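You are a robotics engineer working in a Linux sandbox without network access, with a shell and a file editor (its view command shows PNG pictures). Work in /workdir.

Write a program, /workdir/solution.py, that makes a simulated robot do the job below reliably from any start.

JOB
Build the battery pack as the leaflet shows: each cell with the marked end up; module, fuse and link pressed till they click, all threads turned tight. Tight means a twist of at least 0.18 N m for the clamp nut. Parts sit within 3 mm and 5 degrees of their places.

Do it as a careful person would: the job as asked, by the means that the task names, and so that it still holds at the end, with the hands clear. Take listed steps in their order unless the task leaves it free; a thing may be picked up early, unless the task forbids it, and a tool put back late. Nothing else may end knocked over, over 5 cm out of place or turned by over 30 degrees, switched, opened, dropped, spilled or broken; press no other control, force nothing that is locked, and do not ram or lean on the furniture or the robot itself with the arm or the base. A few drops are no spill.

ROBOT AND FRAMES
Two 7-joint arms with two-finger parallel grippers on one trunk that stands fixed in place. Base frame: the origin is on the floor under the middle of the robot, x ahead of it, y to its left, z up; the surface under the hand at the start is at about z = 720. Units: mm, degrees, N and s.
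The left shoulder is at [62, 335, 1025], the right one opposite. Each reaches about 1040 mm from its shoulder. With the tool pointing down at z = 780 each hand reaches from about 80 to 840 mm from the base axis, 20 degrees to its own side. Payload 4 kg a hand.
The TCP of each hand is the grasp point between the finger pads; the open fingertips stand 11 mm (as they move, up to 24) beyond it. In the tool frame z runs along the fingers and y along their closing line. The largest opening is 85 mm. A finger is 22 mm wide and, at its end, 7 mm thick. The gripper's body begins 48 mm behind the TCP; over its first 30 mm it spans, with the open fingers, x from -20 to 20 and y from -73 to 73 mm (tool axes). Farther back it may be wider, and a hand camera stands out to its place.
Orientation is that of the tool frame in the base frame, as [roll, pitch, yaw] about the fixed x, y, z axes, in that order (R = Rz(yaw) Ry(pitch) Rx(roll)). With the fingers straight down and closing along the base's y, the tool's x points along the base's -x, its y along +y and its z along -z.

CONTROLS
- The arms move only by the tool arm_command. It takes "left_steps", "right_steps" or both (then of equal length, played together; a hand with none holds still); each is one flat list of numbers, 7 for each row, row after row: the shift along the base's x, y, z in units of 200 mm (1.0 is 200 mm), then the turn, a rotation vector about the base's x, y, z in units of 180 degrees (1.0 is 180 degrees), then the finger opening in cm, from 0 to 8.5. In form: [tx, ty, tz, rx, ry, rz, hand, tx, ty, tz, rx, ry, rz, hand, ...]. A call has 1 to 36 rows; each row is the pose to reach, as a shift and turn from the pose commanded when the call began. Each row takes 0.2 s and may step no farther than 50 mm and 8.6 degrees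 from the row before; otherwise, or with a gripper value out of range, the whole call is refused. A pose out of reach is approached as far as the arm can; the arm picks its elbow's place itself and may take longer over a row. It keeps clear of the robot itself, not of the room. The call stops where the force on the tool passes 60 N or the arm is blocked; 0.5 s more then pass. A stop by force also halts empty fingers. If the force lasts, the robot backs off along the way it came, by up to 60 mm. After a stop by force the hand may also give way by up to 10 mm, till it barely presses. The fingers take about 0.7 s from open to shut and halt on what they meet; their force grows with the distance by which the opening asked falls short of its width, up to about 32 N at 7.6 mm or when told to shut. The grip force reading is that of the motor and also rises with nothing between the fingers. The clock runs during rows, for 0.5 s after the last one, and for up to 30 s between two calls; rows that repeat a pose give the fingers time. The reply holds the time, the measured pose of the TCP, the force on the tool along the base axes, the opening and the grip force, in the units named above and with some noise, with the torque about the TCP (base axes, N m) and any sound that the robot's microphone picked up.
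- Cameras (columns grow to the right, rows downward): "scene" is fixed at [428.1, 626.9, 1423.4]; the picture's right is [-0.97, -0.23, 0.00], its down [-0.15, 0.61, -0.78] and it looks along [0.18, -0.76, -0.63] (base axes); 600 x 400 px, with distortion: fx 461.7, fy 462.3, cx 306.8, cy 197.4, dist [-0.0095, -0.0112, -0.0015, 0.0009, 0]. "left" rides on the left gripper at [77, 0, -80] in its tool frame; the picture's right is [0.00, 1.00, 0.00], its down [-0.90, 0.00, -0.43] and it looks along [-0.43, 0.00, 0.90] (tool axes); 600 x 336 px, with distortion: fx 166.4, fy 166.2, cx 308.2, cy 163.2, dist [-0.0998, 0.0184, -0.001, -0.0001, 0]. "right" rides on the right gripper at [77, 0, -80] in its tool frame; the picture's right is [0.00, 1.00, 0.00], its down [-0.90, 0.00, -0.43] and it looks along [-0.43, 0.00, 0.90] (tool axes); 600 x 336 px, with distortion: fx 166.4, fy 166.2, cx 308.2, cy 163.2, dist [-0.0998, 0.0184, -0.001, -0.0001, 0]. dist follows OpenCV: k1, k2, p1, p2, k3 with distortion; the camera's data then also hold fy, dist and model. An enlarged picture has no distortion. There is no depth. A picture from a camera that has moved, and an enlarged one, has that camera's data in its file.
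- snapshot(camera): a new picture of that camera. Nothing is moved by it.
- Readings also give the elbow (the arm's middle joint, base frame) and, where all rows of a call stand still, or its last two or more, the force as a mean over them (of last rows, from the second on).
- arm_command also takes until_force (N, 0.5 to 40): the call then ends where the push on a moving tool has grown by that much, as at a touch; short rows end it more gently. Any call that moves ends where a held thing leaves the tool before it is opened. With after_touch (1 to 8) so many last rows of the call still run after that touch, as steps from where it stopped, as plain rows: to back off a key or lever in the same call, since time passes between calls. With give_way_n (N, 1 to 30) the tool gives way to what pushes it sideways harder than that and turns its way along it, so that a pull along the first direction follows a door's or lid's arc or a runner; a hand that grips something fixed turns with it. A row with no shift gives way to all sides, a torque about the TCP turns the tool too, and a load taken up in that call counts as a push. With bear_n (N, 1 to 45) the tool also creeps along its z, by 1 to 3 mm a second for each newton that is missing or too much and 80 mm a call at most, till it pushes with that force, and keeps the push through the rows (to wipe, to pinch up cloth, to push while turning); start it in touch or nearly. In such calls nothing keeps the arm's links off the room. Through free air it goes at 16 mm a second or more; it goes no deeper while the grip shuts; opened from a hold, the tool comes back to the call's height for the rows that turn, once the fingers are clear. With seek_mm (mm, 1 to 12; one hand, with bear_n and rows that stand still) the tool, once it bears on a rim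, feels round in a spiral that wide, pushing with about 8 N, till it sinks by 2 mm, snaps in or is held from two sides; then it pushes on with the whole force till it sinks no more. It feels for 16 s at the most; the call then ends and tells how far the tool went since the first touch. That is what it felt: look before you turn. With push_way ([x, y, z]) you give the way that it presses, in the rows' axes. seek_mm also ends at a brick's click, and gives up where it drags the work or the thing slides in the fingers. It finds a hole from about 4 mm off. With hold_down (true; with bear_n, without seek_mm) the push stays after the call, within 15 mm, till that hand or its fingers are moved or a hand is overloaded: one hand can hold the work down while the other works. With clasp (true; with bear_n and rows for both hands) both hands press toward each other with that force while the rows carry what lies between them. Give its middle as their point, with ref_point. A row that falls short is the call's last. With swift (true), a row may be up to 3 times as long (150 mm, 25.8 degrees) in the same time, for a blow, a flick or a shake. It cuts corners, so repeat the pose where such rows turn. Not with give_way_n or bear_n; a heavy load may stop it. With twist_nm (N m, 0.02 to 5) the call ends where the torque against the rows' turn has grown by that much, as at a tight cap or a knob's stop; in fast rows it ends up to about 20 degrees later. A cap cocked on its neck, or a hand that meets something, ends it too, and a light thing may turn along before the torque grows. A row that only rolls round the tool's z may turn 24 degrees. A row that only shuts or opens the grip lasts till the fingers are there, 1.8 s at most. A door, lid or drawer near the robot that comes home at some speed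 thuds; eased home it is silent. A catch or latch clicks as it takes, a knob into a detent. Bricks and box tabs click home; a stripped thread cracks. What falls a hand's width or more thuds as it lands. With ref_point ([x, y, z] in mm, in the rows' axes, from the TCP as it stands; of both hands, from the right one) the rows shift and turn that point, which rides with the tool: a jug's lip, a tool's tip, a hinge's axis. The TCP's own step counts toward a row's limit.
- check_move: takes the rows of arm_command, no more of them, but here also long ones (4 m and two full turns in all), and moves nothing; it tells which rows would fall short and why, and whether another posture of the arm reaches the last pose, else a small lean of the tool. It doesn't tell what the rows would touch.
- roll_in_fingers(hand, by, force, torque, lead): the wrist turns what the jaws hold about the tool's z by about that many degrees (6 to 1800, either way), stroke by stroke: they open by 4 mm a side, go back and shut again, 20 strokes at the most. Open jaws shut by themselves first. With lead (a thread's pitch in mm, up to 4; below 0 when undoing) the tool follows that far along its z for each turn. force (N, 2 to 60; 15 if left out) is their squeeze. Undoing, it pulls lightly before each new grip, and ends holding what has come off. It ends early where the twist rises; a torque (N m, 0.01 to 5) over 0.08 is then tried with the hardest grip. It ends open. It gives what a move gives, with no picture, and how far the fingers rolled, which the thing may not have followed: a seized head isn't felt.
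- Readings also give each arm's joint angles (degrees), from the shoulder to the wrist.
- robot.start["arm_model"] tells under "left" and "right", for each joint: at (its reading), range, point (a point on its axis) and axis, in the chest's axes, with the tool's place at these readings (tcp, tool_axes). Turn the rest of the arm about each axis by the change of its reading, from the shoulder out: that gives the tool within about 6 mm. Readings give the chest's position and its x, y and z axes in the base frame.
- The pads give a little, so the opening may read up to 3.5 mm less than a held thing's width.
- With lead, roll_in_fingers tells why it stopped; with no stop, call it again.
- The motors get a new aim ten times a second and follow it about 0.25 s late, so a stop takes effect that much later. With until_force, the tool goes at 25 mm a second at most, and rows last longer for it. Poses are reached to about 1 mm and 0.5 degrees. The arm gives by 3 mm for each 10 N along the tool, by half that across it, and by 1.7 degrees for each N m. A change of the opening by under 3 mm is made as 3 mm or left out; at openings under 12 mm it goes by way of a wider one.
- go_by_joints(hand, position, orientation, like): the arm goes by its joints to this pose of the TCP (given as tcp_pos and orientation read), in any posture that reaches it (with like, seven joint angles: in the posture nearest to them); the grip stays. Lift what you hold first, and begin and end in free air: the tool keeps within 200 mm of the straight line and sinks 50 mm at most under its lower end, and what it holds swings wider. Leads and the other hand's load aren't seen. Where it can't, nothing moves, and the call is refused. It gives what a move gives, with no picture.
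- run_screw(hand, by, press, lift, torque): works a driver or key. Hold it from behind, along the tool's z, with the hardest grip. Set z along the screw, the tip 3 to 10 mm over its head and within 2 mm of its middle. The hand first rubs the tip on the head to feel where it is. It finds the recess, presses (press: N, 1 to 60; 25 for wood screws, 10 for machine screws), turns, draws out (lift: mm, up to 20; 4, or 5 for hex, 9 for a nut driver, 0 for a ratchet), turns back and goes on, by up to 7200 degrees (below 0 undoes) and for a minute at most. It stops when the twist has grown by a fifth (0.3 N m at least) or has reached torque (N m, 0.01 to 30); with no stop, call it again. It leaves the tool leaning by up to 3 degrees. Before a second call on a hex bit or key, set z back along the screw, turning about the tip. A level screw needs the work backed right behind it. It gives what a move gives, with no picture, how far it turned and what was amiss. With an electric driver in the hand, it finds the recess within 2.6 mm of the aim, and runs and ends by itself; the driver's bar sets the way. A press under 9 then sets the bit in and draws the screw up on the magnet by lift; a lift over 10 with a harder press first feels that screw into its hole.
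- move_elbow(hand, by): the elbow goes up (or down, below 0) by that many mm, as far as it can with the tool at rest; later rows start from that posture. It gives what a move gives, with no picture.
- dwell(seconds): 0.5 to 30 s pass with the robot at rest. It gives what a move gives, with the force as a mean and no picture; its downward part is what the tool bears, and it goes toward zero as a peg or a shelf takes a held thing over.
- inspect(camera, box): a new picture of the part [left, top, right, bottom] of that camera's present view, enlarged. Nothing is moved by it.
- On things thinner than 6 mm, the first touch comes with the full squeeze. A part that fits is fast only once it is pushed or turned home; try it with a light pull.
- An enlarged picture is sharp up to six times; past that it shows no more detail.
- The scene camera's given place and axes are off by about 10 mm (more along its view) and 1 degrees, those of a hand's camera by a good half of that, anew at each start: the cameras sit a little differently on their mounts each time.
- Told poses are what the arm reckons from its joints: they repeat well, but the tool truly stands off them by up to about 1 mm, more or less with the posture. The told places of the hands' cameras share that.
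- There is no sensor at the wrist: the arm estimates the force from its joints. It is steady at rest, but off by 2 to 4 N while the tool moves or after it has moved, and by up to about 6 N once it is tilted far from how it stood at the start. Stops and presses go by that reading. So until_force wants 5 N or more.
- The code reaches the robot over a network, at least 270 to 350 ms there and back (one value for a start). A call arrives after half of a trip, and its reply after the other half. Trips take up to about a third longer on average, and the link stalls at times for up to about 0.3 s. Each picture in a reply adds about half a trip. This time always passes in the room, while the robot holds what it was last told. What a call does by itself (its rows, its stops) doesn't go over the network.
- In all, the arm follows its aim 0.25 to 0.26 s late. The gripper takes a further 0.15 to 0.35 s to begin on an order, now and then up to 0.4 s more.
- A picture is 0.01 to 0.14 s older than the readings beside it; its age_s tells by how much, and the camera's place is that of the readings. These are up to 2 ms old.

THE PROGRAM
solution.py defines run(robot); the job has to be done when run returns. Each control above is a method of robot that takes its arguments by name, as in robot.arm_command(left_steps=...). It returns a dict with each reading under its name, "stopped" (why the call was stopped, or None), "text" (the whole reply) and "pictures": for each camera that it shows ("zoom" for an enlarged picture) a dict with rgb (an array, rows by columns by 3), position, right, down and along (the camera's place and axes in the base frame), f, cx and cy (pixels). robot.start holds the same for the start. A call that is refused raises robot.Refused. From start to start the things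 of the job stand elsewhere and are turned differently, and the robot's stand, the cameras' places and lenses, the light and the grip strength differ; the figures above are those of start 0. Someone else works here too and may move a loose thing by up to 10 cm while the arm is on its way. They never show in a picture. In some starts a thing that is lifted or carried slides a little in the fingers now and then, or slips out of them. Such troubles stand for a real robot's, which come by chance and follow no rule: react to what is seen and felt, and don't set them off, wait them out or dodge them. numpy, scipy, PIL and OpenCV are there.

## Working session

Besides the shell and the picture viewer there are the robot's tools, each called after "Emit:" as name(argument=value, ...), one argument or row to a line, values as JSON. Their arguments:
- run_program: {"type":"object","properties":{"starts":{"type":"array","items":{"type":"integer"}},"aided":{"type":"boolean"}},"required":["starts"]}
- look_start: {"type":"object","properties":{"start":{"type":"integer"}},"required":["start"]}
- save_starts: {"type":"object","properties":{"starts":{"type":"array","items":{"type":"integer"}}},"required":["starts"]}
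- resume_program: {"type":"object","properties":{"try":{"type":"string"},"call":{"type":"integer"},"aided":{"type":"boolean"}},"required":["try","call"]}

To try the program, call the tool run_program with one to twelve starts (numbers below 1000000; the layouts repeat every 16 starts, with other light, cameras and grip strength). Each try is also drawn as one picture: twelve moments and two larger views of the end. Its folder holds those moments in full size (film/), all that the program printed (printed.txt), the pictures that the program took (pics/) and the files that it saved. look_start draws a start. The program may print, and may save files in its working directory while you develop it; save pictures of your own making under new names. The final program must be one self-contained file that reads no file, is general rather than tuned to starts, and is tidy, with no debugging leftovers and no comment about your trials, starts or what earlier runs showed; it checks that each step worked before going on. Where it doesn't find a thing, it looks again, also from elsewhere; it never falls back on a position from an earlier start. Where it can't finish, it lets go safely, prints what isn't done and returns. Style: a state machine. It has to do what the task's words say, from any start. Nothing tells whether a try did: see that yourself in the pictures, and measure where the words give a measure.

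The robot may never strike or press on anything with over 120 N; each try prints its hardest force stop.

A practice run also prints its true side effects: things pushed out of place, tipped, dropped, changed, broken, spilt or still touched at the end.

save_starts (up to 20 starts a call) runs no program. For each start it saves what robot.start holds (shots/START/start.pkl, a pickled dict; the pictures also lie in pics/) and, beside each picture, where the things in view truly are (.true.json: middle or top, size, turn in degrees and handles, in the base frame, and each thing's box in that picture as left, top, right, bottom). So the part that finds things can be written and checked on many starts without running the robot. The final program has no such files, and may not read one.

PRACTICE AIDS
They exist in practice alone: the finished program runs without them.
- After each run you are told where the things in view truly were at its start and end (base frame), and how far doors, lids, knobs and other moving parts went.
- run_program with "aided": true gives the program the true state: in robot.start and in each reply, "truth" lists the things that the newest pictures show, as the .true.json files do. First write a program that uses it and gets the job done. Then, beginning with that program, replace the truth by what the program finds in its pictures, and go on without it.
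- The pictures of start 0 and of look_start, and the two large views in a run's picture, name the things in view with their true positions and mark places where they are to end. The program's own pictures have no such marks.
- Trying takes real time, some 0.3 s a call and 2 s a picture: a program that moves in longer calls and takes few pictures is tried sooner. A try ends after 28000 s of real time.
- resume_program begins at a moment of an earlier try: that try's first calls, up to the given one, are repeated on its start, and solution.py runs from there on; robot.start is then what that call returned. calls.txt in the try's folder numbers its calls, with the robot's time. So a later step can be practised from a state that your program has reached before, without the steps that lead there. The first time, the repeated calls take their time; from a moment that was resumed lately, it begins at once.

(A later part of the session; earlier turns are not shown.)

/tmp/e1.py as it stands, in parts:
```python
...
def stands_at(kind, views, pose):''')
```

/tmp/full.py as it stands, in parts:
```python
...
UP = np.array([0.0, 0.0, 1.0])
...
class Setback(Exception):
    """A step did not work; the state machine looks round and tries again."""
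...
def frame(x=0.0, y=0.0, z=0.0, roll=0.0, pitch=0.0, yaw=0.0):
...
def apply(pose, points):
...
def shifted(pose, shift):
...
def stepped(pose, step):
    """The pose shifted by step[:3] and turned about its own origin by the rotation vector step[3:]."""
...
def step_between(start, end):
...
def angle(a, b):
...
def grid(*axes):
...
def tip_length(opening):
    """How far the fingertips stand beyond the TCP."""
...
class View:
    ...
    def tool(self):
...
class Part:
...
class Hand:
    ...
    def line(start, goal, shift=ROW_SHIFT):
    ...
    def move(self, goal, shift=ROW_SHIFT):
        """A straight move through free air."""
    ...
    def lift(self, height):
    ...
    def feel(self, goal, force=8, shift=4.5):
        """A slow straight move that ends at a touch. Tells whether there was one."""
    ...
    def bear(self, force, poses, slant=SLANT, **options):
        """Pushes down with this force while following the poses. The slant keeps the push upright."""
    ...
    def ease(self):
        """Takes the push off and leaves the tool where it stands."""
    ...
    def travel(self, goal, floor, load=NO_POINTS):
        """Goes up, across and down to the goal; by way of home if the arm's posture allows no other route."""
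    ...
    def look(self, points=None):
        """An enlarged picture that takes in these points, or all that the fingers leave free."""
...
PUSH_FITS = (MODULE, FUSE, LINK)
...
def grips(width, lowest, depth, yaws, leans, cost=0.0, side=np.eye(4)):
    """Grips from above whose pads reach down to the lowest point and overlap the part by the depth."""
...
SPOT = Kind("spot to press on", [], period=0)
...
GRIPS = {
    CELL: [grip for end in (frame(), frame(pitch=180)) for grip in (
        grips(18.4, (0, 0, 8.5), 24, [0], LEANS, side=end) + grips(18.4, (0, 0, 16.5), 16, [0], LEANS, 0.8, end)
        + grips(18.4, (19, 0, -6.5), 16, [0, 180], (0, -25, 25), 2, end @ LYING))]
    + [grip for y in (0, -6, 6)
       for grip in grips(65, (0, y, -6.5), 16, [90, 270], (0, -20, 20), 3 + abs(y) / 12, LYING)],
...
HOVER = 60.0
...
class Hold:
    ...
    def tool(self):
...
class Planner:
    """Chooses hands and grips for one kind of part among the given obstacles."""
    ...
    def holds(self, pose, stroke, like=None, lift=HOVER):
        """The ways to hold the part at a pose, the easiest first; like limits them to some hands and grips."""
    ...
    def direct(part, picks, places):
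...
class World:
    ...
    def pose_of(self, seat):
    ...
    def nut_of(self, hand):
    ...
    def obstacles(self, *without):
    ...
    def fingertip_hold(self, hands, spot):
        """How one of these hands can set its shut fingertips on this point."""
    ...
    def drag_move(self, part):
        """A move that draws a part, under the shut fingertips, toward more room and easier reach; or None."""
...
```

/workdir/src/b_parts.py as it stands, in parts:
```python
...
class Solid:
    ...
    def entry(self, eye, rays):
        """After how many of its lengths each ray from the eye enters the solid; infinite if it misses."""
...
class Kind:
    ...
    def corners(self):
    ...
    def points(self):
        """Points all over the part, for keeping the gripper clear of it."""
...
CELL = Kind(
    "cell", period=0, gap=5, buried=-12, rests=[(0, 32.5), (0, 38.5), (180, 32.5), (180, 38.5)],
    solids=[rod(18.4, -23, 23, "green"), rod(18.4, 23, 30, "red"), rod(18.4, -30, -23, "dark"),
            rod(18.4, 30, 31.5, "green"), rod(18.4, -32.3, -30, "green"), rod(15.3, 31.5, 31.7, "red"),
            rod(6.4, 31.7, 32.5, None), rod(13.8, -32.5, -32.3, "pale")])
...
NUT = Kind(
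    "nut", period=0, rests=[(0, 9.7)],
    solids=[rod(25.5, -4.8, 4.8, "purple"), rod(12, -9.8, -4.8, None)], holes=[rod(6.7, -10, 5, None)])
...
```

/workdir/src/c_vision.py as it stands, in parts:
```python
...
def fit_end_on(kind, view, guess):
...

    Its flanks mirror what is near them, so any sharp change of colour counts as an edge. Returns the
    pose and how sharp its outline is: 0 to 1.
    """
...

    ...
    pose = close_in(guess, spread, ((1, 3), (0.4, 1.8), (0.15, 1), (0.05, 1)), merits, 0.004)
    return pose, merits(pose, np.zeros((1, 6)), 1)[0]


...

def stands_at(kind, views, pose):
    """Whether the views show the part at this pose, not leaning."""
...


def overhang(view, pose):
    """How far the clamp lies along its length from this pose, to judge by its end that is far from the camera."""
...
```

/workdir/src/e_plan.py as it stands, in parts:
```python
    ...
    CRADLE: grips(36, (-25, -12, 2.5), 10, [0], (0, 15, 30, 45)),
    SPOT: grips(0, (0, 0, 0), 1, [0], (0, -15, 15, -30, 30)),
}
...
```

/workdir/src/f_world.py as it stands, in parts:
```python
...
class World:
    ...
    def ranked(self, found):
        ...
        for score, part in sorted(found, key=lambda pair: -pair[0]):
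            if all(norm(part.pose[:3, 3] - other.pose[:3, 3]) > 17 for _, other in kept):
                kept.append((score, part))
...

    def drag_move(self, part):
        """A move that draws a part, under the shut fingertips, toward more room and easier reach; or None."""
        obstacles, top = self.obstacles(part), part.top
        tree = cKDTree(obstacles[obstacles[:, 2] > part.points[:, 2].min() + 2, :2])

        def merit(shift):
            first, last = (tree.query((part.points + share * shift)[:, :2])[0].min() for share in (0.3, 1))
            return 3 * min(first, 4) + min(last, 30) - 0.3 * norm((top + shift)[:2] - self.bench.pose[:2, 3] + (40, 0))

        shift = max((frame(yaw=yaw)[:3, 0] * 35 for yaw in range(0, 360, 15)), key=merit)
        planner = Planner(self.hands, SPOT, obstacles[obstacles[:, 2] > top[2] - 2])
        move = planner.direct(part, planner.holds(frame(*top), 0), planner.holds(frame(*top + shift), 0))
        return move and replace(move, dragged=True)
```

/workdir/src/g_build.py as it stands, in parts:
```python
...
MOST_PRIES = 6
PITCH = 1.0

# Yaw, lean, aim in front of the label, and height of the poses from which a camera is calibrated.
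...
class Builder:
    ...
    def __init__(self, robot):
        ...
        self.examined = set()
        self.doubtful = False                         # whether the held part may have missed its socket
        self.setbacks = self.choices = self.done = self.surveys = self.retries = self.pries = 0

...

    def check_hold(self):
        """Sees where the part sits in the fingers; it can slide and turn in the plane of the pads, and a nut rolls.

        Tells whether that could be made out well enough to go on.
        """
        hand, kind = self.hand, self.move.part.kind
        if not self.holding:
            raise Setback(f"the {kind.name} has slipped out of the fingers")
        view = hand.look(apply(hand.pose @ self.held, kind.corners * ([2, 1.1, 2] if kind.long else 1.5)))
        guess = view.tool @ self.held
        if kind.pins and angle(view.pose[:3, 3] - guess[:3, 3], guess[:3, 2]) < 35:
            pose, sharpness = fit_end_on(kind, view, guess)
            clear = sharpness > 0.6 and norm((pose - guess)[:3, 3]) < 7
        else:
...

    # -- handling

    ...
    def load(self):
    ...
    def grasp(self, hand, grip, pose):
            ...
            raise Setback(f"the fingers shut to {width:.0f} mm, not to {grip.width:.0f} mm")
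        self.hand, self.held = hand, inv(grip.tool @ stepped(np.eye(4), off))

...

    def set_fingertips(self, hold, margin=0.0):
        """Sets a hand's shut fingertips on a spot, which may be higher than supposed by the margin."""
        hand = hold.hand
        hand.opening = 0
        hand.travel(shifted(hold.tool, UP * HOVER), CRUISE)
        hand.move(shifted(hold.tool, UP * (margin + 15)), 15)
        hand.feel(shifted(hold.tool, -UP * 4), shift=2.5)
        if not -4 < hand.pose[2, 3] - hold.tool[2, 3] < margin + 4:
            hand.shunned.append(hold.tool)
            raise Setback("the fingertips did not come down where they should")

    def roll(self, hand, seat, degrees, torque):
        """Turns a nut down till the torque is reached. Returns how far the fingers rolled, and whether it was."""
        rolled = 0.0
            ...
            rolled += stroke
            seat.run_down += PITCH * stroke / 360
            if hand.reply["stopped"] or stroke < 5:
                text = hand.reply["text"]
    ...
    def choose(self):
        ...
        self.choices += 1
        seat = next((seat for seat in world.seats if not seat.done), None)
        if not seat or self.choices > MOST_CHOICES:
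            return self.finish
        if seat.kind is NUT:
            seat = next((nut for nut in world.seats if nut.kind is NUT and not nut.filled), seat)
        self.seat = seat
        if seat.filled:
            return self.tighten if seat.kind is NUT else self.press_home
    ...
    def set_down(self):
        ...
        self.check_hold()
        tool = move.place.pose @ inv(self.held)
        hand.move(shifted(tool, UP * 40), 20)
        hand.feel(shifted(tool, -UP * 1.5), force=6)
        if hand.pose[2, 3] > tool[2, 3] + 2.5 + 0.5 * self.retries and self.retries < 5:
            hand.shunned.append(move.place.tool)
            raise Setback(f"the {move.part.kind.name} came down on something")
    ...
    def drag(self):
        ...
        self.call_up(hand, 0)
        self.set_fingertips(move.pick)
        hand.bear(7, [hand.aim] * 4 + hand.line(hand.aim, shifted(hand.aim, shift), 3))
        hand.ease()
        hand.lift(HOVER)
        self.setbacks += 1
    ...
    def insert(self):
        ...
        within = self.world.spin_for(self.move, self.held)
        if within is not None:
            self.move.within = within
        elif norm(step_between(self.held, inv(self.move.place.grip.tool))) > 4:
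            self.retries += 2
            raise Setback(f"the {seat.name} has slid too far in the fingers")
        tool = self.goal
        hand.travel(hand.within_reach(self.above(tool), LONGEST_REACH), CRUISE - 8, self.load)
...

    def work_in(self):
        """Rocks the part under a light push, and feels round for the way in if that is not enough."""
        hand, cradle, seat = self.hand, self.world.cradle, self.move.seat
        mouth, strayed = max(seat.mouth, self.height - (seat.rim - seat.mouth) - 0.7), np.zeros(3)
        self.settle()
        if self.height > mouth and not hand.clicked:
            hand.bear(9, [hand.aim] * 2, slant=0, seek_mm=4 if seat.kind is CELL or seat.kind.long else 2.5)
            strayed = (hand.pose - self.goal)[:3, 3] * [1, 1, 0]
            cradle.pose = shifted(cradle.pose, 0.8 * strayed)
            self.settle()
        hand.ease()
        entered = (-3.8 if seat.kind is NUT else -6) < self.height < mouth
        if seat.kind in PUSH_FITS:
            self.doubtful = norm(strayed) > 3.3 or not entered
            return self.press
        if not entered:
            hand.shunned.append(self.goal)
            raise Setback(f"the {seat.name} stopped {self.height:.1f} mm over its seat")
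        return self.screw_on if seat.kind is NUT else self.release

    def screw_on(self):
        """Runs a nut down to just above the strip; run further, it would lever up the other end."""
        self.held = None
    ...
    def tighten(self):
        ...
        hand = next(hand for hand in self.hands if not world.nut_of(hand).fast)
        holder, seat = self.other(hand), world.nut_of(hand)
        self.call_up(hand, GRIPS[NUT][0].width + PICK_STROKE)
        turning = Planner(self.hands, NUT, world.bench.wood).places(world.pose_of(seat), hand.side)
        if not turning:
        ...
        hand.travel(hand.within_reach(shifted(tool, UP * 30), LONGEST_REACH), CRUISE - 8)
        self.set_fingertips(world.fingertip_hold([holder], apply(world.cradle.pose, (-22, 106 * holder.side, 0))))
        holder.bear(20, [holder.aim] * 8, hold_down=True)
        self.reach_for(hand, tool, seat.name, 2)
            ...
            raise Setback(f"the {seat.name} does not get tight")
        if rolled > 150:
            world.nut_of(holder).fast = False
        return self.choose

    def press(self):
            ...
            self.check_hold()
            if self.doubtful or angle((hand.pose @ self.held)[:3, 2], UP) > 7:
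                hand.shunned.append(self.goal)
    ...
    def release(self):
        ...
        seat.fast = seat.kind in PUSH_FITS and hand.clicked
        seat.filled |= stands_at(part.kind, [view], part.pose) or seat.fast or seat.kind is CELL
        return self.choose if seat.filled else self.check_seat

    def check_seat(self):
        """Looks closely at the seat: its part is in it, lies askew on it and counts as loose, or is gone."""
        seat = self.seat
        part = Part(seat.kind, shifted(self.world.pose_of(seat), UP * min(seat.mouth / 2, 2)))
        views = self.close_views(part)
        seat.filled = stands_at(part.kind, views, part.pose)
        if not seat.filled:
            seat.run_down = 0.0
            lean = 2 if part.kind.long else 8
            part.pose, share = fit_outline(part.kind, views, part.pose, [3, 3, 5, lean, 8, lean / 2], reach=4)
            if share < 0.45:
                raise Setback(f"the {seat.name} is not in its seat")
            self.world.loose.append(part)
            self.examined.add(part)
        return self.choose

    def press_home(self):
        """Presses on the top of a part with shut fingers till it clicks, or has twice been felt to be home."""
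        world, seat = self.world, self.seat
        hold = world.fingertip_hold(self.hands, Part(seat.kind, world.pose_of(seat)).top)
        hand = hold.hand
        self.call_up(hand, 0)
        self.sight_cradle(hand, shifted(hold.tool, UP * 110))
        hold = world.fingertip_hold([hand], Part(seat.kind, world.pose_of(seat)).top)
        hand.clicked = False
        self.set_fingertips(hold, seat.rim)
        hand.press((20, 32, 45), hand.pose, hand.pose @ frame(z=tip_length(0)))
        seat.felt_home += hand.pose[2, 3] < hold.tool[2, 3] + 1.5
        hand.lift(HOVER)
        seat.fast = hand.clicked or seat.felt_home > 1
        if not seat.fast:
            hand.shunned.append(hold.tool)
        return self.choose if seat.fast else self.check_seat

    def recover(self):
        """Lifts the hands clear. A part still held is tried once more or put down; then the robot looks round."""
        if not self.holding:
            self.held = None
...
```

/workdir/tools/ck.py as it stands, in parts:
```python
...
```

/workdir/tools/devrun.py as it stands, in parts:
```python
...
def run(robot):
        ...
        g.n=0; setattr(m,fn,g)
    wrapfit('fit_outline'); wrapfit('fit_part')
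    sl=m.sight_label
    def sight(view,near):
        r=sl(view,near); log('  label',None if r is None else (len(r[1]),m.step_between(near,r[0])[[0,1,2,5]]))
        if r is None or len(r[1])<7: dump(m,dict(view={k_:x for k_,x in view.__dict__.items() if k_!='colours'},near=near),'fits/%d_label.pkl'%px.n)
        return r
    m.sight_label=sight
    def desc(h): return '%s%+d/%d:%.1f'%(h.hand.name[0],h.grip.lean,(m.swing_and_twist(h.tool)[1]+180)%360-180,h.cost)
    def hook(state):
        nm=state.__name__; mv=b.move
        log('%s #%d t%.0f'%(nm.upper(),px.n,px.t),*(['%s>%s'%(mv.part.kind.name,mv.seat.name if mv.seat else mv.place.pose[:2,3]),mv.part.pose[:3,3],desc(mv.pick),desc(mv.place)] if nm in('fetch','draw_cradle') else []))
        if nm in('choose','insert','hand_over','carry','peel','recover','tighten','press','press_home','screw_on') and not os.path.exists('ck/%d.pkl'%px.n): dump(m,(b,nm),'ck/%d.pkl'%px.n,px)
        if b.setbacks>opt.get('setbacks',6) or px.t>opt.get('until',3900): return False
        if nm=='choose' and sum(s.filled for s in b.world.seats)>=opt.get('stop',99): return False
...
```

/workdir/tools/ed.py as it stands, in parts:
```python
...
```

```bash
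cd /workdir; cat > /tmp/e2.py <<'EOF'
from ed import *
between(G,"    def check_hold(self):","    # -- handling",'''    def check_hold(self):
        """Sees where the part sits in the fingers; it can slide and turn in the plane of the pads, and a nut rolls."""
        hand, kind = self.hand, self.move.part.kind
        if not self.holding:
            raise Setback(f"the {kind.name} has slipped out of the fingers")
        view = hand.look(apply(hand.pose @ self.held, kind.corners * ([2, 1.1, 2] if kind.long else 1.5)))
        guess = view.tool @ self.held
        end_on = kind.pins and angle(view.pose[:3, 3] - guess[:3, 3], guess[:3, 2]) < 35
        pose, clear = (fit_end_on if end_on else fit_held)(kind, view, guess)
        self.held = inv(view.tool) @ pose
        self.slid |= not clear and self.setbacks < 5

''')
sub(V,'''    Its flanks mirror what is near them, so any sharp change of colour counts as an edge. Returns the
    pose and how sharp its outline is: 0 to 1.''','''    Its flanks mirror what is near them, so any sharp change of colour counts as an edge. Returns the
    pose, and whether it is beyond doubt.''')
sub(V,"    return pose, merits(pose, np.zeros((1, 6)), 1)[0]","    return pose, merits(pose, np.zeros((1, 6)), 1)[0] > 0.6 and norm((pose - guess)[:3, 3]) < 7")
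between(V,"def stands_at(","def overhang(",'''def stands_at(kind, view, pose):
    """Whether the view shows the part at this pose, not leaning."""
    lean = 0.1 if kind.long else 2
    found, share = fit_outline(kind, [view], pose, [1.5, 1.5, 1, lean, lean, 1.5])
    return share > 0.62 and in_line(pose, found)


def in_line(pose, other):
    """Whether a part at the other pose stands straight over or under this one."""
    step = step_between(pose, other)
    return norm(step[:2]) < 4.5 and norm(step[3:5]) < 7


''')
sub(G,"stands_at(part.kind, [view], part.pose)","stands_at(part.kind, view, part.pose)")
between(G,"    def check_seat(self):","    def press_home(self):",'''    def check_seat(self):
        """Looks closely at the seat: its part is in it, lies askew on it and counts as loose, or is gone."""
        seat, self.suspect = self.seat, None
        home, lean = self.world.pose_of(seat), 2 if seat.kind.long else 8
        part = Part(seat.kind, shifted(home, UP * min(seat.mouth / 2, 2)))
        views = self.close_views(part)
        part.pose, share = fit_outline(part.kind, views, part.pose, [3, 3, 5, lean, 8, lean / 2], reach=4)
        height = (part.pose - home)[2, 3]
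        there = share > 0.45 and height > -6
        seat.filled = there and in_line(home, part.pose) and height < max(seat.mouth, 4) + seat.run_down
        if not seat.filled:
            seat.run_down = 0.0
            if not there:
                raise Setback(f"the {seat.name} is not in its seat")
            self.world.loose.append(part)
            self.examined.add(part)
        return self.choose

''')
between(G,"    def press_home(self):","    def recover(self):",'''    def press_home(self):
        """Presses on the top of a part with shut fingers till it clicks, or has twice been felt to be home."""
        world, seat = self.world, self.seat
        hold = world.fingertip_hold(self.hands, Part(seat.kind, world.pose_of(seat)).top)
        hand, self.suspect = hold.hand, seat
        self.call_up(hand, 0)
        self.sight_cradle(hand, shifted(hold.tool, UP * 110))
        hold = world.fingertip_hold([hand], Part(seat.kind, world.pose_of(seat)).top)
        hand.clicked = False
        if not self.set_fingertips(hold, seat.rim):
            seat.filled, self.suspect = False, None
            raise Setback(f"the {seat.name} was not felt in its seat")
        hand.press((20, 32, 45), hand.pose, hand.pose @ frame(z=tip_length(0)))
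        seat.felt_home += -5 < (hand.pose - hold.tool)[2, 3] < 1.5
        hand.lift(HOVER)
        seat.fast = hand.clicked or seat.felt_home > 1
        if not seat.fast:
            hand.shunned.append(hold.tool)
        return self.choose

''')
between(G,"    def set_fingertips(","    def roll(",'''    def set_fingertips(self, hold, margin=0.0):
        """Sets a hand's shut fingertips on a spot that may be higher by the margin. Tells whether they met it."""
        hand = hold.hand
        hand.opening = 0
        hand.travel(shifted(hold.tool, UP * HOVER), CRUISE)
        hand.move(shifted(hold.tool, UP * (margin + 15)), 15)
        touched = hand.feel(shifted(hold.tool, -UP * 8), shift=2.5)
        if hand.pose[2, 3] > hold.tool[2, 3] + margin + 4:
            hand.shunned.append(hold.tool)
            raise Setback("the fingertips came down on something")
        return touched

''')
sub(G,'''        self.set_fingertips(move.pick)
        hand.bear(7, [hand.aim] * 4 + hand.line(hand.aim, shifted(hand.aim, shift), 3))
        hand.ease()
''','''        if self.set_fingertips(move.pick, 10):
            hand.bear(7, [hand.aim] * 4 + hand.line(hand.aim, shifted(hand.aim, shift), 3))
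            hand.ease()
''')
sub(G,'''        self.set_fingertips(world.fingertip_hold([holder], apply(world.cradle.pose, (-22, 106 * holder.side, 0))))
''','''        plate = world.fingertip_hold([holder], apply(world.cradle.pose, (-22, 106 * holder.side, 0)))
        if not self.set_fingertips(plate):
            raise Setback("the cradle's plate was not felt")
''')
sub(G,'''        holder, seat = self.other(hand), world.nut_of(hand)
''','''        holder, seat = self.other(hand), world.nut_of(hand)
        self.suspect = seat
''')
sub(G,'''        seat = next((seat for seat in world.seats if not seat.done), None)
        if not seat or self.choices > MOST_CHOICES:
            return self.finish
''','''        seat = next((seat for seat in world.seats if not seat.done), None)
        if not seat or self.choices > MOST_CHOICES:
            return self.finish
        if self.suspect and not self.suspect.done:
            self.seat = self.suspect
            return self.check_seat
''')
sub(G,'''        if rolled > 150:
            world.nut_of(holder).fast = False
''','''        self.suspect = None
        if rolled > 150:
            world.nut_of(holder).fast = False
''')
sub(G,"            seat.run_down += PITCH * stroke / 360\n","            seat.run_down = min(seat.run_down + PITCH * stroke / 360, THREAD)\n")
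sub(G,"PITCH = 1.0\n","PITCH, THREAD = 1.0, 5.5      # a nut sinks so far for each turn, and in all\n")
sub(G,'''        self.doubtful = False                         # whether the held part may have missed its socket
''','''        self.suspect = None                           # a seat whose part has to be looked at unless it got fast
        self.slid = False                             # whether the held part has slid more than can be measured
        self.doubtful = False                         # whether it may have missed its socket
''')
sub(G,"        self.hand, self.held = hand, inv(grip.tool @ stepped(np.eye(4), off))","        self.hand, self.held, self.slid = hand, inv(grip.tool @ stepped(np.eye(4), off)), False")
sub(G,'''        tool = move.place.pose @ inv(self.held)
        hand.move(shifted(tool, UP * 40), 20)
        hand.feel(shifted(tool, -UP * 1.5), force=6)
        if hand.pose[2, 3] > tool[2, 3] + 2.5 + 0.5 * self.retries and self.retries < 5:
''','''        tool, doubt = move.place.pose @ inv(self.held), 7 * self.slid
        hand.move(shifted(tool, UP * 40), 20)
        hand.feel(shifted(tool, -UP * (1.5 + doubt)), force=6)
        if hand.pose[2, 3] > tool[2, 3] + 2.5 + doubt + 0.5 * self.retries and self.retries < 5:
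''')
sub(G,'''        if within is not None:
            self.move.within = within
        elif norm(step_between(self.held, inv(self.move.place.grip.tool))) > 4:
            self.retries += 2
            raise Setback(f"the {seat.name} has slid too far in the fingers")
''','''        if self.slid or within is None and norm(step_between(self.held, inv(self.move.place.grip.tool))) > 4:
            self.retries += 2
            raise Setback(f"the {seat.name} has slid too far in the fingers")
        if within is not None:
            self.move.within = within
''')
between(G,"    def work_in(self):","    def screw_on(self):",'''    def work_in(self):
        """Rocks the part under a light push, and feels round for the way in if that is not enough."""
        hand, cradle, seat = self.hand, self.world.cradle, self.move.seat
        touched = self.height
        mouth = max(seat.mouth, touched - (seat.rim - seat.mouth) - 0.7)
        self.settle()
        margin = 2.5 if seat.kind.pins and self.height > touched - 2 else 0
        if self.height > mouth - margin and not hand.clicked:
            hand.bear(9, [hand.aim] * 2, slant=0, seek_mm=4 if seat.kind is CELL or seat.kind.long else 2.5)
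            cradle.pose = shifted(cradle.pose, 0.8 * (hand.pose - self.goal)[:3, 3] * [1, 1, 0])
            self.settle()
        hand.ease()
        entered = (-3.8 if seat.kind is NUT else -6) < self.height < mouth
        if seat.kind in PUSH_FITS:
            self.doubtful = not entered or touched - self.height > seat.rim - 1.2
            return self.press
        if not entered:
            hand.shunned.append(self.goal)
            raise Setback(f"the {seat.name} stopped {self.height:.1f} mm over its seat")
        return self.screw_on if seat.kind is NUT else self.release

''')
sub(G,"            if self.doubtful or angle(","            if self.doubtful or self.slid or angle(")
sub(W,"            if all(norm(part.pose[:3, 3] - other.pose[:3, 3]) > 17 for _, other in kept):","            if score > 0.15 and all(norm(part.pose[:3, 3] - other.pose[:3, 3]) > 17 for _, other in kept):")
EOF
PYTHONPATH=tools python3 /tmp/e2.py; tools/build.sh
```

```text
undefined set()
unused []
self attrs unknown {'__dict__'}
2351 lines; over 120: 0
```

```bash
cd /workdir; grep "^[A-Z_]* #\|^PRINT" runs/054_start544/log.txt | tail -12 | cut -c1-200; ls runs/054_start544/ck | sort -n | tail -3; cat > /tmp/s12.py <<'EOF'
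import sys; sys.path.insert(0,'/workdir/tools')
from sv import *
import os
c=sorted(int(f[:-4]) for f in os.listdir('/workdir/runs/054_start544/ck'))
for call in c[-3:]:
    b=devrun.load(m,'/workdir/runs/054_start544/ck/%d.pkl'%call)[0]; w=b.world
    for p in w.loose:
        if p.kind is m.FUSE:
            print(call,(m.inv(w.cradle.pose)@p.pose).round(2), w.cradle.pose[:3,3])
            for leans in [(0,-15,15,-30,30),(0,-15,15,-30,30,-45,45)]:
                m.GRIPS[m.SPOT]=m.grips(0,(0,0,0),1,[0],leans)
                mv=w.drag_move(p); print(leans, mv and (mv.pick.grip.lean,mv.cost,(mv.place.pose-mv.pick.pose)[:3,3]))
EOF
python3 /tmp/s12.py
```

```text
EXAMINE #1361 t2836
CHOOSE #1367 t2858
PRINT Setback in choose: no way was found to bring the fuse to its seat
RECOVER #1367 t2858
UNFOLD #1373 t2867
SURVEY #1375 t2877
CHOOSE #1442 t2962
EXAMINE #1442 t2962
CHOOSE #1448 t2984
PRINT Setback in choose: no way was found to bring the fuse to its seat
RECOVER #1448 t2984
PRINT Not done: fuse, link
1367.pkl
1442.pkl
1448.pkl
1367 [[  0.35   0.02   0.94  -3.37]
 [ -0.06   1.     0.   -40.2 ]
 [ -0.94  -0.06   0.35   4.65]
 [  0.     0.     0.     1.  ]] [646.72 -76.9  732.11]
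(0, -15, 15, -30, 30) None
(0, -15, 15, -30, 30, -45, 45) None
1442 [[  0.26   0.06  -0.96  -1.64]
 [ -0.04  -1.    -0.07 -41.  ]
 [ -0.96   0.05  -0.26   4.41]
 [  0.     0.     0.     1.  ]] [647.03 -76.98 732.12]
(0, -15, 15, -30, 30) None
(0, -15, 15, -30, 30, -45, 45) None
1448 [[  0.19   0.03   0.98  -3.17]
 [ -0.18   0.98   0.01 -40.3 ]
 [ -0.96  -0.18   0.19   7.25]
 [  0.     0.     0.     1.  ]] [647.03 -76.98 732.12]
(0, -15, 15, -30, 30) None
(0, -15, 15, -30, 30, -45, 45) None
```

```bash
cd /workdir; cat >> /tmp/s12.py <<'EOF'
            top=p.top; ob=w.obstacles(p); pl=m.Planner(w.hands,m.SPOT,ob[ob[:,2]>top[2]-2])
            print('  top',m.apply(m.inv(w.cradle.pose),top).round(1),[(h.hand.name,h.grip.lean,round(h.cost,1)) for h in pl.holds(m.frame(*top),0)][:6])
            print('  ',[(yaw,len(pl.holds(m.frame(*top+m.frame(yaw=yaw)[:3,0]*35),0))) for yaw in range(0,360,30)])
EOF
python3 /tmp/s12.py | grep -v "^ \[\|^(0"; grep -n "def top" -B2 -A8 src/*.py
```

```text
1367 [[  0.35   0.02   0.94  -3.37]
  top [  3.7 -54.2  12.8] []
   [(0, 0), (30, 0), (60, 0), (90, 0), (120, 8), (150, 14), (180, 13), (210, 13), (240, 4), (270, 0), (300, 0), (330, 0)]
1442 [[  0.26   0.06  -0.96  -1.64]
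  top [  7.1 -54.4  11.8] []
   [(0, 0), (30, 0), (60, 0), (90, 0), (120, 12), (150, 14), (180, 13), (210, 13), (240, 4), (270, 0), (300, 0), (330, 0)]
1448 [[  0.19   0.03   0.98  -3.17]
  top [  4.8 -53.5  15.8] []
   [(0, 0), (30, 0), (60, 0), (90, 0), (120, 14), (150, 14), (180, 13), (210, 13), (240, 4), (270, 0), (300, 0), (330, 0)]
src/c_zbench.py-18-
src/c_zbench.py-19-    @property
src/c_zbench.py:20:    def top(self):
src/c_zbench.py-21-        """The middle of its highest part."""
src/c_zbench.py-22-        corners = apply(self.pose, self.kind.corners)
src/c_zbench.py-23-        highest = corners[corners[:, 2] > corners[:, 2].max() - 1]
src/c_zbench.py-24-        return (highest.min(axis=0) + highest.max(axis=0)) / 2 + UP * np.ptp(highest[:, 2]) / 2
src/c_zbench.py-25-
src/c_zbench.py-26-
src/c_zbench.py-27-def count_colours(views, points, *groups):
src/c_zbench.py-28-    """For each group of colours, in how many views each point shows one of them."""
```

```bash
cd /workdir; cat > /tmp/e3.py <<'EOF'
from ed import *
sub(Z,'''        return (highest.min(axis=0) + highest.max(axis=0)) / 2 + UP * np.ptp(highest[:, 2]) / 2
''','''        return (highest.min(axis=0) + highest.max(axis=0)) / 2 + UP * np.ptp(highest[:, 2]) / 2

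    @property
    def back(self):
        """The point of its surface straight over its origin."""
        up = self.pose[2, :3]
        drop = min(solid.entry(100 * up, -up[None])[0] for solid in self.kind.solids)
        return self.pose[:3, 3] + UP * (100 - drop)
''')
sub(W,"obstacles, top = self.obstacles(part), part.top","obstacles, top = self.obstacles(part), part.back")
between(W,"        shift = max((frame(yaw=yaw)[:3, 0] * 35","        return move and replace(move, dragged=True)",'''        shifts = sorted((frame(yaw=yaw)[:3, 0] * 35 for yaw in range(0, 360, 15)), key=merit, reverse=True)
        planner = Planner(self.hands, SPOT, obstacles[obstacles[:, 2] > top[2] - 2])
        picks = planner.holds(frame(*top), 0)
        moves = (planner.direct(part, picks, planner.holds(frame(*top + shift), 0, picks)) for shift in shifts[:6])
        move = next(filter(None, moves), None)
''')
EOF
PYTHONPATH=tools python3 /tmp/e3.py; tools/build.sh; sed -i 's/top=p.top/top=p.back/' /tmp/s12.py; python3 /tmp/s12.py | grep -v "^ \["
```

```text
undefined set()
unused []
self attrs unknown {'__dict__'}
2360 lines; over 120: 0
1367 [[  0.35   0.02   0.94  -3.37]
(0, -15, 15, -30, 30) None
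(0, -15, 15, -30, 30, -45, 45) None
  top [ -3.4 -40.2   9.2] []
   [(0, 0), (30, 0), (60, 0), (90, 0), (120, 0), (150, 0), (180, 14), (210, 0), (240, 0), (270, 0), (300, 0), (330, 0)]
1442 [[  0.26   0.06  -0.96  -1.64]
(0, -15, 15, -30, 30) None
(0, -15, 15, -30, 30, -45, 45) None
  top [ -1.6 -41.    8.9] []
   [(0, 0), (30, 0), (60, 0), (90, 0), (120, 0), (150, 0), (180, 14), (210, 0), (240, 0), (270, 0), (300, 0), (330, 0)]
1448 [[  0.19   0.03   0.98  -3.17]
(0, -15, 15, -30, 30) None
(0, -15, 15, -30, 30, -45, 45) None
  top [ -3.2 -40.3  11.7] []
   [(0, 0), (30, 0), (60, 0), (90, 0), (120, 0), (150, 6), (180, 14), (210, 13), (240, 13), (270, 0), (300, 0), (330, 0)]
```

```bash
cd /workdir; sed -i 's/for leans in .*:/for leans in [(0,-15,15,-30,30,50),(0,-15,15,-30,30,58)]:/' /tmp/s12.py; python3 /tmp/s12.py | grep -v "^ \["; grep -n "def gripper_boxes" -A22 src/*.py | cut -d- -f2- | cut -c1-140
```

```text
1367 [[  0.35   0.02   0.94  -3.37]
(0, -15, 15, -30, 30, 50) None
(0, -15, 15, -30, 30, 58) None
  top [ -3.4 -40.2   9.2] []
   [(0, 0), (30, 0), (60, 0), (90, 2), (120, 0), (150, 0), (180, 12), (210, 0), (240, 0), (270, 0), (300, 0), (330, 0)]
1442 [[  0.26   0.06  -0.96  -1.64]
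(0, -15, 15, -30, 30, 50) None
(0, -15, 15, -30, 30, 58) None
  top [ -1.6 -41.    8.9] []
   [(0, 0), (30, 0), (60, 0), (90, 2), (120, 0), (150, 0), (180, 12), (210, 0), (240, 0), (270, 0), (300, 0), (330, 0)]
1448 [[  0.19   0.03   0.98  -3.17]
(0, -15, 15, -30, 30, 50) None
(0, -15, 15, -30, 30, 58) None
  top [ -3.2 -40.3  11.7] []
   [(0, 0), (30, 0), (60, 0), (90, 2), (120, 0), (150, 4), (180, 12), (210, 11), (240, 11), (270, 0), (300, 0), (330, 0)]
src/a_base.py:108:def gripper_boxes(opening, stroke=0.0):
109-    """Low and high corners of boxes round the gripper as it shuts by the stroke; the pads come first."""
110-    tip, inner = tip_length(opening - stroke), opening / 2
111-    finger = [[(-11, inner - stroke / 2, tip - 38), (11, inner + 7.5, tip)],
112-              [(-7, inner, tip - 38), (7, inner + 12.5, tip - 6.5)],
113-              [(-14.5, inner, tip - 50), (14.5, inner + 32, tip - 38)],
114-              [(-20, max(inner - 8, 0), -50), (20, inner + 20, tip - 44)],
115-              [(-8, inner, -88), (8, max(63, inner + 34), tip - 50)]]
116-    both = [box for (x0, y0, z0), (x1, y1, z1) in finger
117-            for box in ([(x0, y0, z0), (x1, y1, z1)], [(x0, -y1, z0), (x1, -y0, z1)])]
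118-    body = [[(-20, -42, -100), (20, 42, -48)], [(-38, -38, -140), (38, 38, -100)],
119-            [(-46, -46, -310), (46, 46, -140)], [(-55, -25, -118), (-20, 25, -82)],
120-            [(20, -21, -118), (98, 21, -83)], [(35, -47, -165), (80, 47, -140)]]
121-    return np.array(both + body, float)
122-
123-
124-def gripper_points(opening):
125-    return np.vstack([grid(*[spaced(low, high, 8) for low, high in box.T]) for box in gripper_boxes(opening)])
126-
127-
128-def bounds(points):
129-    """The box round the points, as a list of one box."""
130-    return np.array([[points.min(axis=0), points.max(axis=0)]])
```

```bash
cd /workdir; cat > /tmp/e4.py <<'EOF'
from ed import *
between(Z,"    @property\n    def back(self):","\n\ndef count_colours",'''    @property
    def back(self):
        """Points on its upper side round the middle, the nearest to that first."""
        up, offsets = self.pose[2, :3], sorted(grid([0, -6, 6], [0, -6, 6], [100]), key=norm)
        drops = [min(solid.entry(offset @ self.pose[:3, :3], -up[None])[0] for solid in self.kind.solids)
                 for offset in offsets]
        return [self.pose[:3, 3] + offset - UP * drop for offset, drop in zip(offsets, drops) if drop < 100 + 2]
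''')
s=open(W).read(); i=s.index("    def drag_move(self, part):")
open(W,'w').write(s[:i]+'''    def drag_move(self, part):
        """A move that draws a part, under the shut fingertips, toward more room and easier reach; or None."""
        obstacles, middle = self.obstacles(part), self.bench.pose[:2, 3] - (40, 0)
        tree = cKDTree(obstacles[obstacles[:, 2] > part.points[:, 2].min() + 2, :2])

        def merit(shift):
            first, last = (tree.query((part.points + share * shift)[:, :2])[0].min() for share in (0.3, 1))
            return 3 * min(first, 4) + min(last, 30) - 0.3 * norm((part.pose[:3, 3] + shift)[:2] - middle)

        shifts = sorted((frame(yaw=yaw)[:3, 0] * 35 for yaw in range(0, 360, 15)), key=merit, reverse=True)
        for spot in part.back:
            planner = Planner(self.hands, SPOT, obstacles[obstacles[:, 2] > spot[2] - 2])
            picks = planner.holds(frame(*spot), 0)
            for shift in shifts[:6]:
                move = planner.direct(part, picks, planner.holds(frame(*spot + shift), 0, picks))
                if move:
                    return replace(move, dragged=True)
        return None
''')
EOF
PYTHONPATH=tools python3 /tmp/e4.py; tools/build.sh; cat > /tmp/s12.py <<'EOF'
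import sys,time; sys.path.insert(0,'/workdir/tools')
from sv import *
import os
def lastck(run,n):
    c=sorted(int(f[:-4]) for f in os.listdir('/workdir/runs/%s/ck'%run)); return [(run,x) for x in c[-n:]]
for run,call in lastck('054_start544',3)+lastck('054_start556',2):
    b=devrun.load(m,'/workdir/runs/%s/ck/%d.pkl'%(run,call))[0]; w=b.world
    for p in w.loose:
        if p.kind is m.FUSE:
            print(run,call,(m.inv(w.cradle.pose)@p.pose)[:3,3].round(1),len(p.back))
            for leans in [(0,-15,15,-30,30),(0,-15,15,-30,30,-45,45)]:
                m.GRIPS[m.SPOT]=m.grips(0,(0,0,0),1,[0],leans); t=time.time()
                mv=w.drag_move(p); print('  ',len(leans), mv and (mv.pick.grip.lean,round(mv.cost,1),m.apply(m.inv(w.cradle.pose),mv.pick.pose[:3,3]).round(1),(mv.place.pose-mv.pick.pose)[:3,3].round()),round(time.time()-t,1))
EOF
python3 /tmp/s12.py
```

```text
undefined set()
unused []
self attrs unknown {'__dict__'}
2364 lines; over 120: 0
054_start544 1367 [ -3.4 -40.2   4.7] 9
   5 None 13.4
   7 (45, np.float64(3.6), array([ -9.3, -40.7,   7.1]), array([-30.,  18.,   0.])) 7.7
054_start544 1442 [ -1.6 -41.    4.4] 9
   5 None 13.3
   7 (-45, np.float64(5.1), array([ -8.1, -35.5,   6.9]), array([-30.,  18.,   0.])) 13.0
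054_start544 1448 [ -3.2 -40.3   7.3] 9
   5 None 11.7
   7 (-45, np.float64(4.2), array([ -9.2, -40.8,  10.6]), array([-25.,  25.,   0.])) 6.6
054_start556 1210 [-50.9 -11.4  -7.2] 6
   5 (-15, np.float64(2.6), array([-50.9, -17.4,  -6.8]), array([-25., -25.,   0.])) 1.7
   7 (-15, np.float64(2.6), array([-50.9, -17.4,  -6.8]), array([-25., -25.,   0.])) 2.0
054_start556 1214 [-50.9 -11.4  -7.2] 6
   5 (-15, np.float64(2.6), array([-50.9, -17.4,  -6.8]), array([-25., -25.,   0.])) 1.6
   7 (-15, np.float64(2.6), array([-50.9, -17.4,  -6.8]), array([-25., -25.,   0.])) 1.8
```

```bash
cd /workdir; cat > /tmp/e5.py <<'EOF'
from ed import *
sub(E,"SPOT: grips(0, (0, 0, 0), 1, [0], (0, -15, 15, -30, 30)),","SPOT: grips(0, (0, 0, 0), 1, [0], (0, -15, 15, -30, 30)) + grips(0, (0, 0, 0), 1, [0], (-45, 45), 4),")
sub('/workdir/tools/devrun.py',"    wrapfit('fit_outline'); wrapfit('fit_part')\n","""    wrapfit('fit_outline'); wrapfit('fit_part')
    def wraphold(fn):
        f=getattr(m,fn)
        def g(kind,view,guess):
            r=f(kind,view,guess); st=m.step_between(guess,r[0]); ax=view.tool[:3,:3]; st=np.r_[st[:3]@ax,st[3:]@ax]
            c=m.apply(r[0],(kind.corners.min(0)+kind.corners.max(0))/2); tr=[t for t in px.truth or [] if t['name'].endswith(kind.name.split()[-1])]
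            t=min(tr,key=lambda t:np.linalg.norm(t['centre']-c)) if tr else None; tag='%d_%s'%(px.n,fn[4])
            log('  hold',tag,'check_hold',kind.name,'step',st,'clear' if r[1] else 'UNCLEAR','err %s tilt %.1f/%s'%(c-t['centre'],m.angle(r[0][:3,2],m.UP),t['tilt']) if t else '')
            dump(m,dict(kind=kind,views=[{k_:x for k_,x in view.__dict__.items() if k_!='colours'}],guess=guess,play=None,a=(),k={},r=r,truth=t,who=fn),'fits/%s.pkl'%tag)
            return r
        setattr(m,fn,g)
    wraphold('fit_end_on'); wraphold('fit_held')
""")
EOF
PYTHONPATH=tools python3 /tmp/e5.py; tools/build.sh; cp -r src bak/src_ctx17a; tools/opt.sh setbacks 8 until 3400; cat tools/opt.json; cat solution.py | head -20
cat > /tmp/s13.py <<'EOF'
import sys; sys.path.insert(0,'/workdir/tools')
from holds import *
for n in ['cell','clamp','contact strip','nut','guard module','fuse','link']:
    H=HOLDS(n,'054*')[:4]
    for d in H:
        v=d['views'][0]; g=d['guess']; k=d['kind']
        eo=k.pins and m.angle(v.pose[:3,3]-g[:3,3],g[:3,2])<35
        p,c=(m.fit_end_on if eo else m.fit_held)(k,v,g); print(n,eo,c,err(d,p).round(1))
EOF
python3 /tmp/s13.py
```

```text
undefined set()
unused []
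self attrs unknown {'__dict__'}
2364 lines; over 120: 0
{"until": 3400, "setbacks": 8, "states": ["unfold", "survey", "choose", "examine", "fetch", "hand_over", "set_down", "drag", "pry", "draw_cradle", "insert", "work_in", "screw_on", "tighten", "press", "release", "check_seat", "press_home", "recover", "finish"]}import sys
sys.path.insert(0,'/workdir/tools')
from devrun import run
cell False True [ 0.7  0.1 -0.2]
cell False True [ 2.2 -0.2  1.1]
cell False True [ 2.3 -0.6  1.4]
cell False True [ 0.5 -0.3  0.1]
clamp False True [-0.1 -1.1  0.5]
clamp False True [-0.2 -1.7 -0.2]
clamp False True [ 0.4 -3.  -1.1]
clamp False True [-0.3 -1.5 -1. ]
contact strip False True [ 0.6 -0.1 -0.4]
contact strip False True [-0.2 -1.2  0.2]
contact strip False True [-0.5 -1.  -0.2]
contact strip False True [ 1.3 -0.2  0.2]
nut False True [-0.4 -0.3 -2.2]
nut False True [ 1.  -0.2 -0.9]
nut False True [ 1.5 -0.4  0.1]
nut False True [ 0.3 -0.6 -0.4]
guard module False True [-0.1 -0.1  0.1]
guard module False True [ 0.4 -0.4 -0.3]
guard module False True [-1.1 -0.2 -1.3]
guard module False True [-0.3  0.5 -0.6]
fuse False True [1.  0.2 0.2]
fuse True True [ 3.   0.4 -0.7]
fuse True True [ 3.2 -0.5 -5.2]
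fuse False True [ 0.7  0.7 -3.5]
link False True [-0.1 -1.7 -0.2]
link True True [-1.4 -1.3  0. ]
link True True [-0.6 -1.1  0.4]
link True True [ 1.9 -1.4 -1.1]
```

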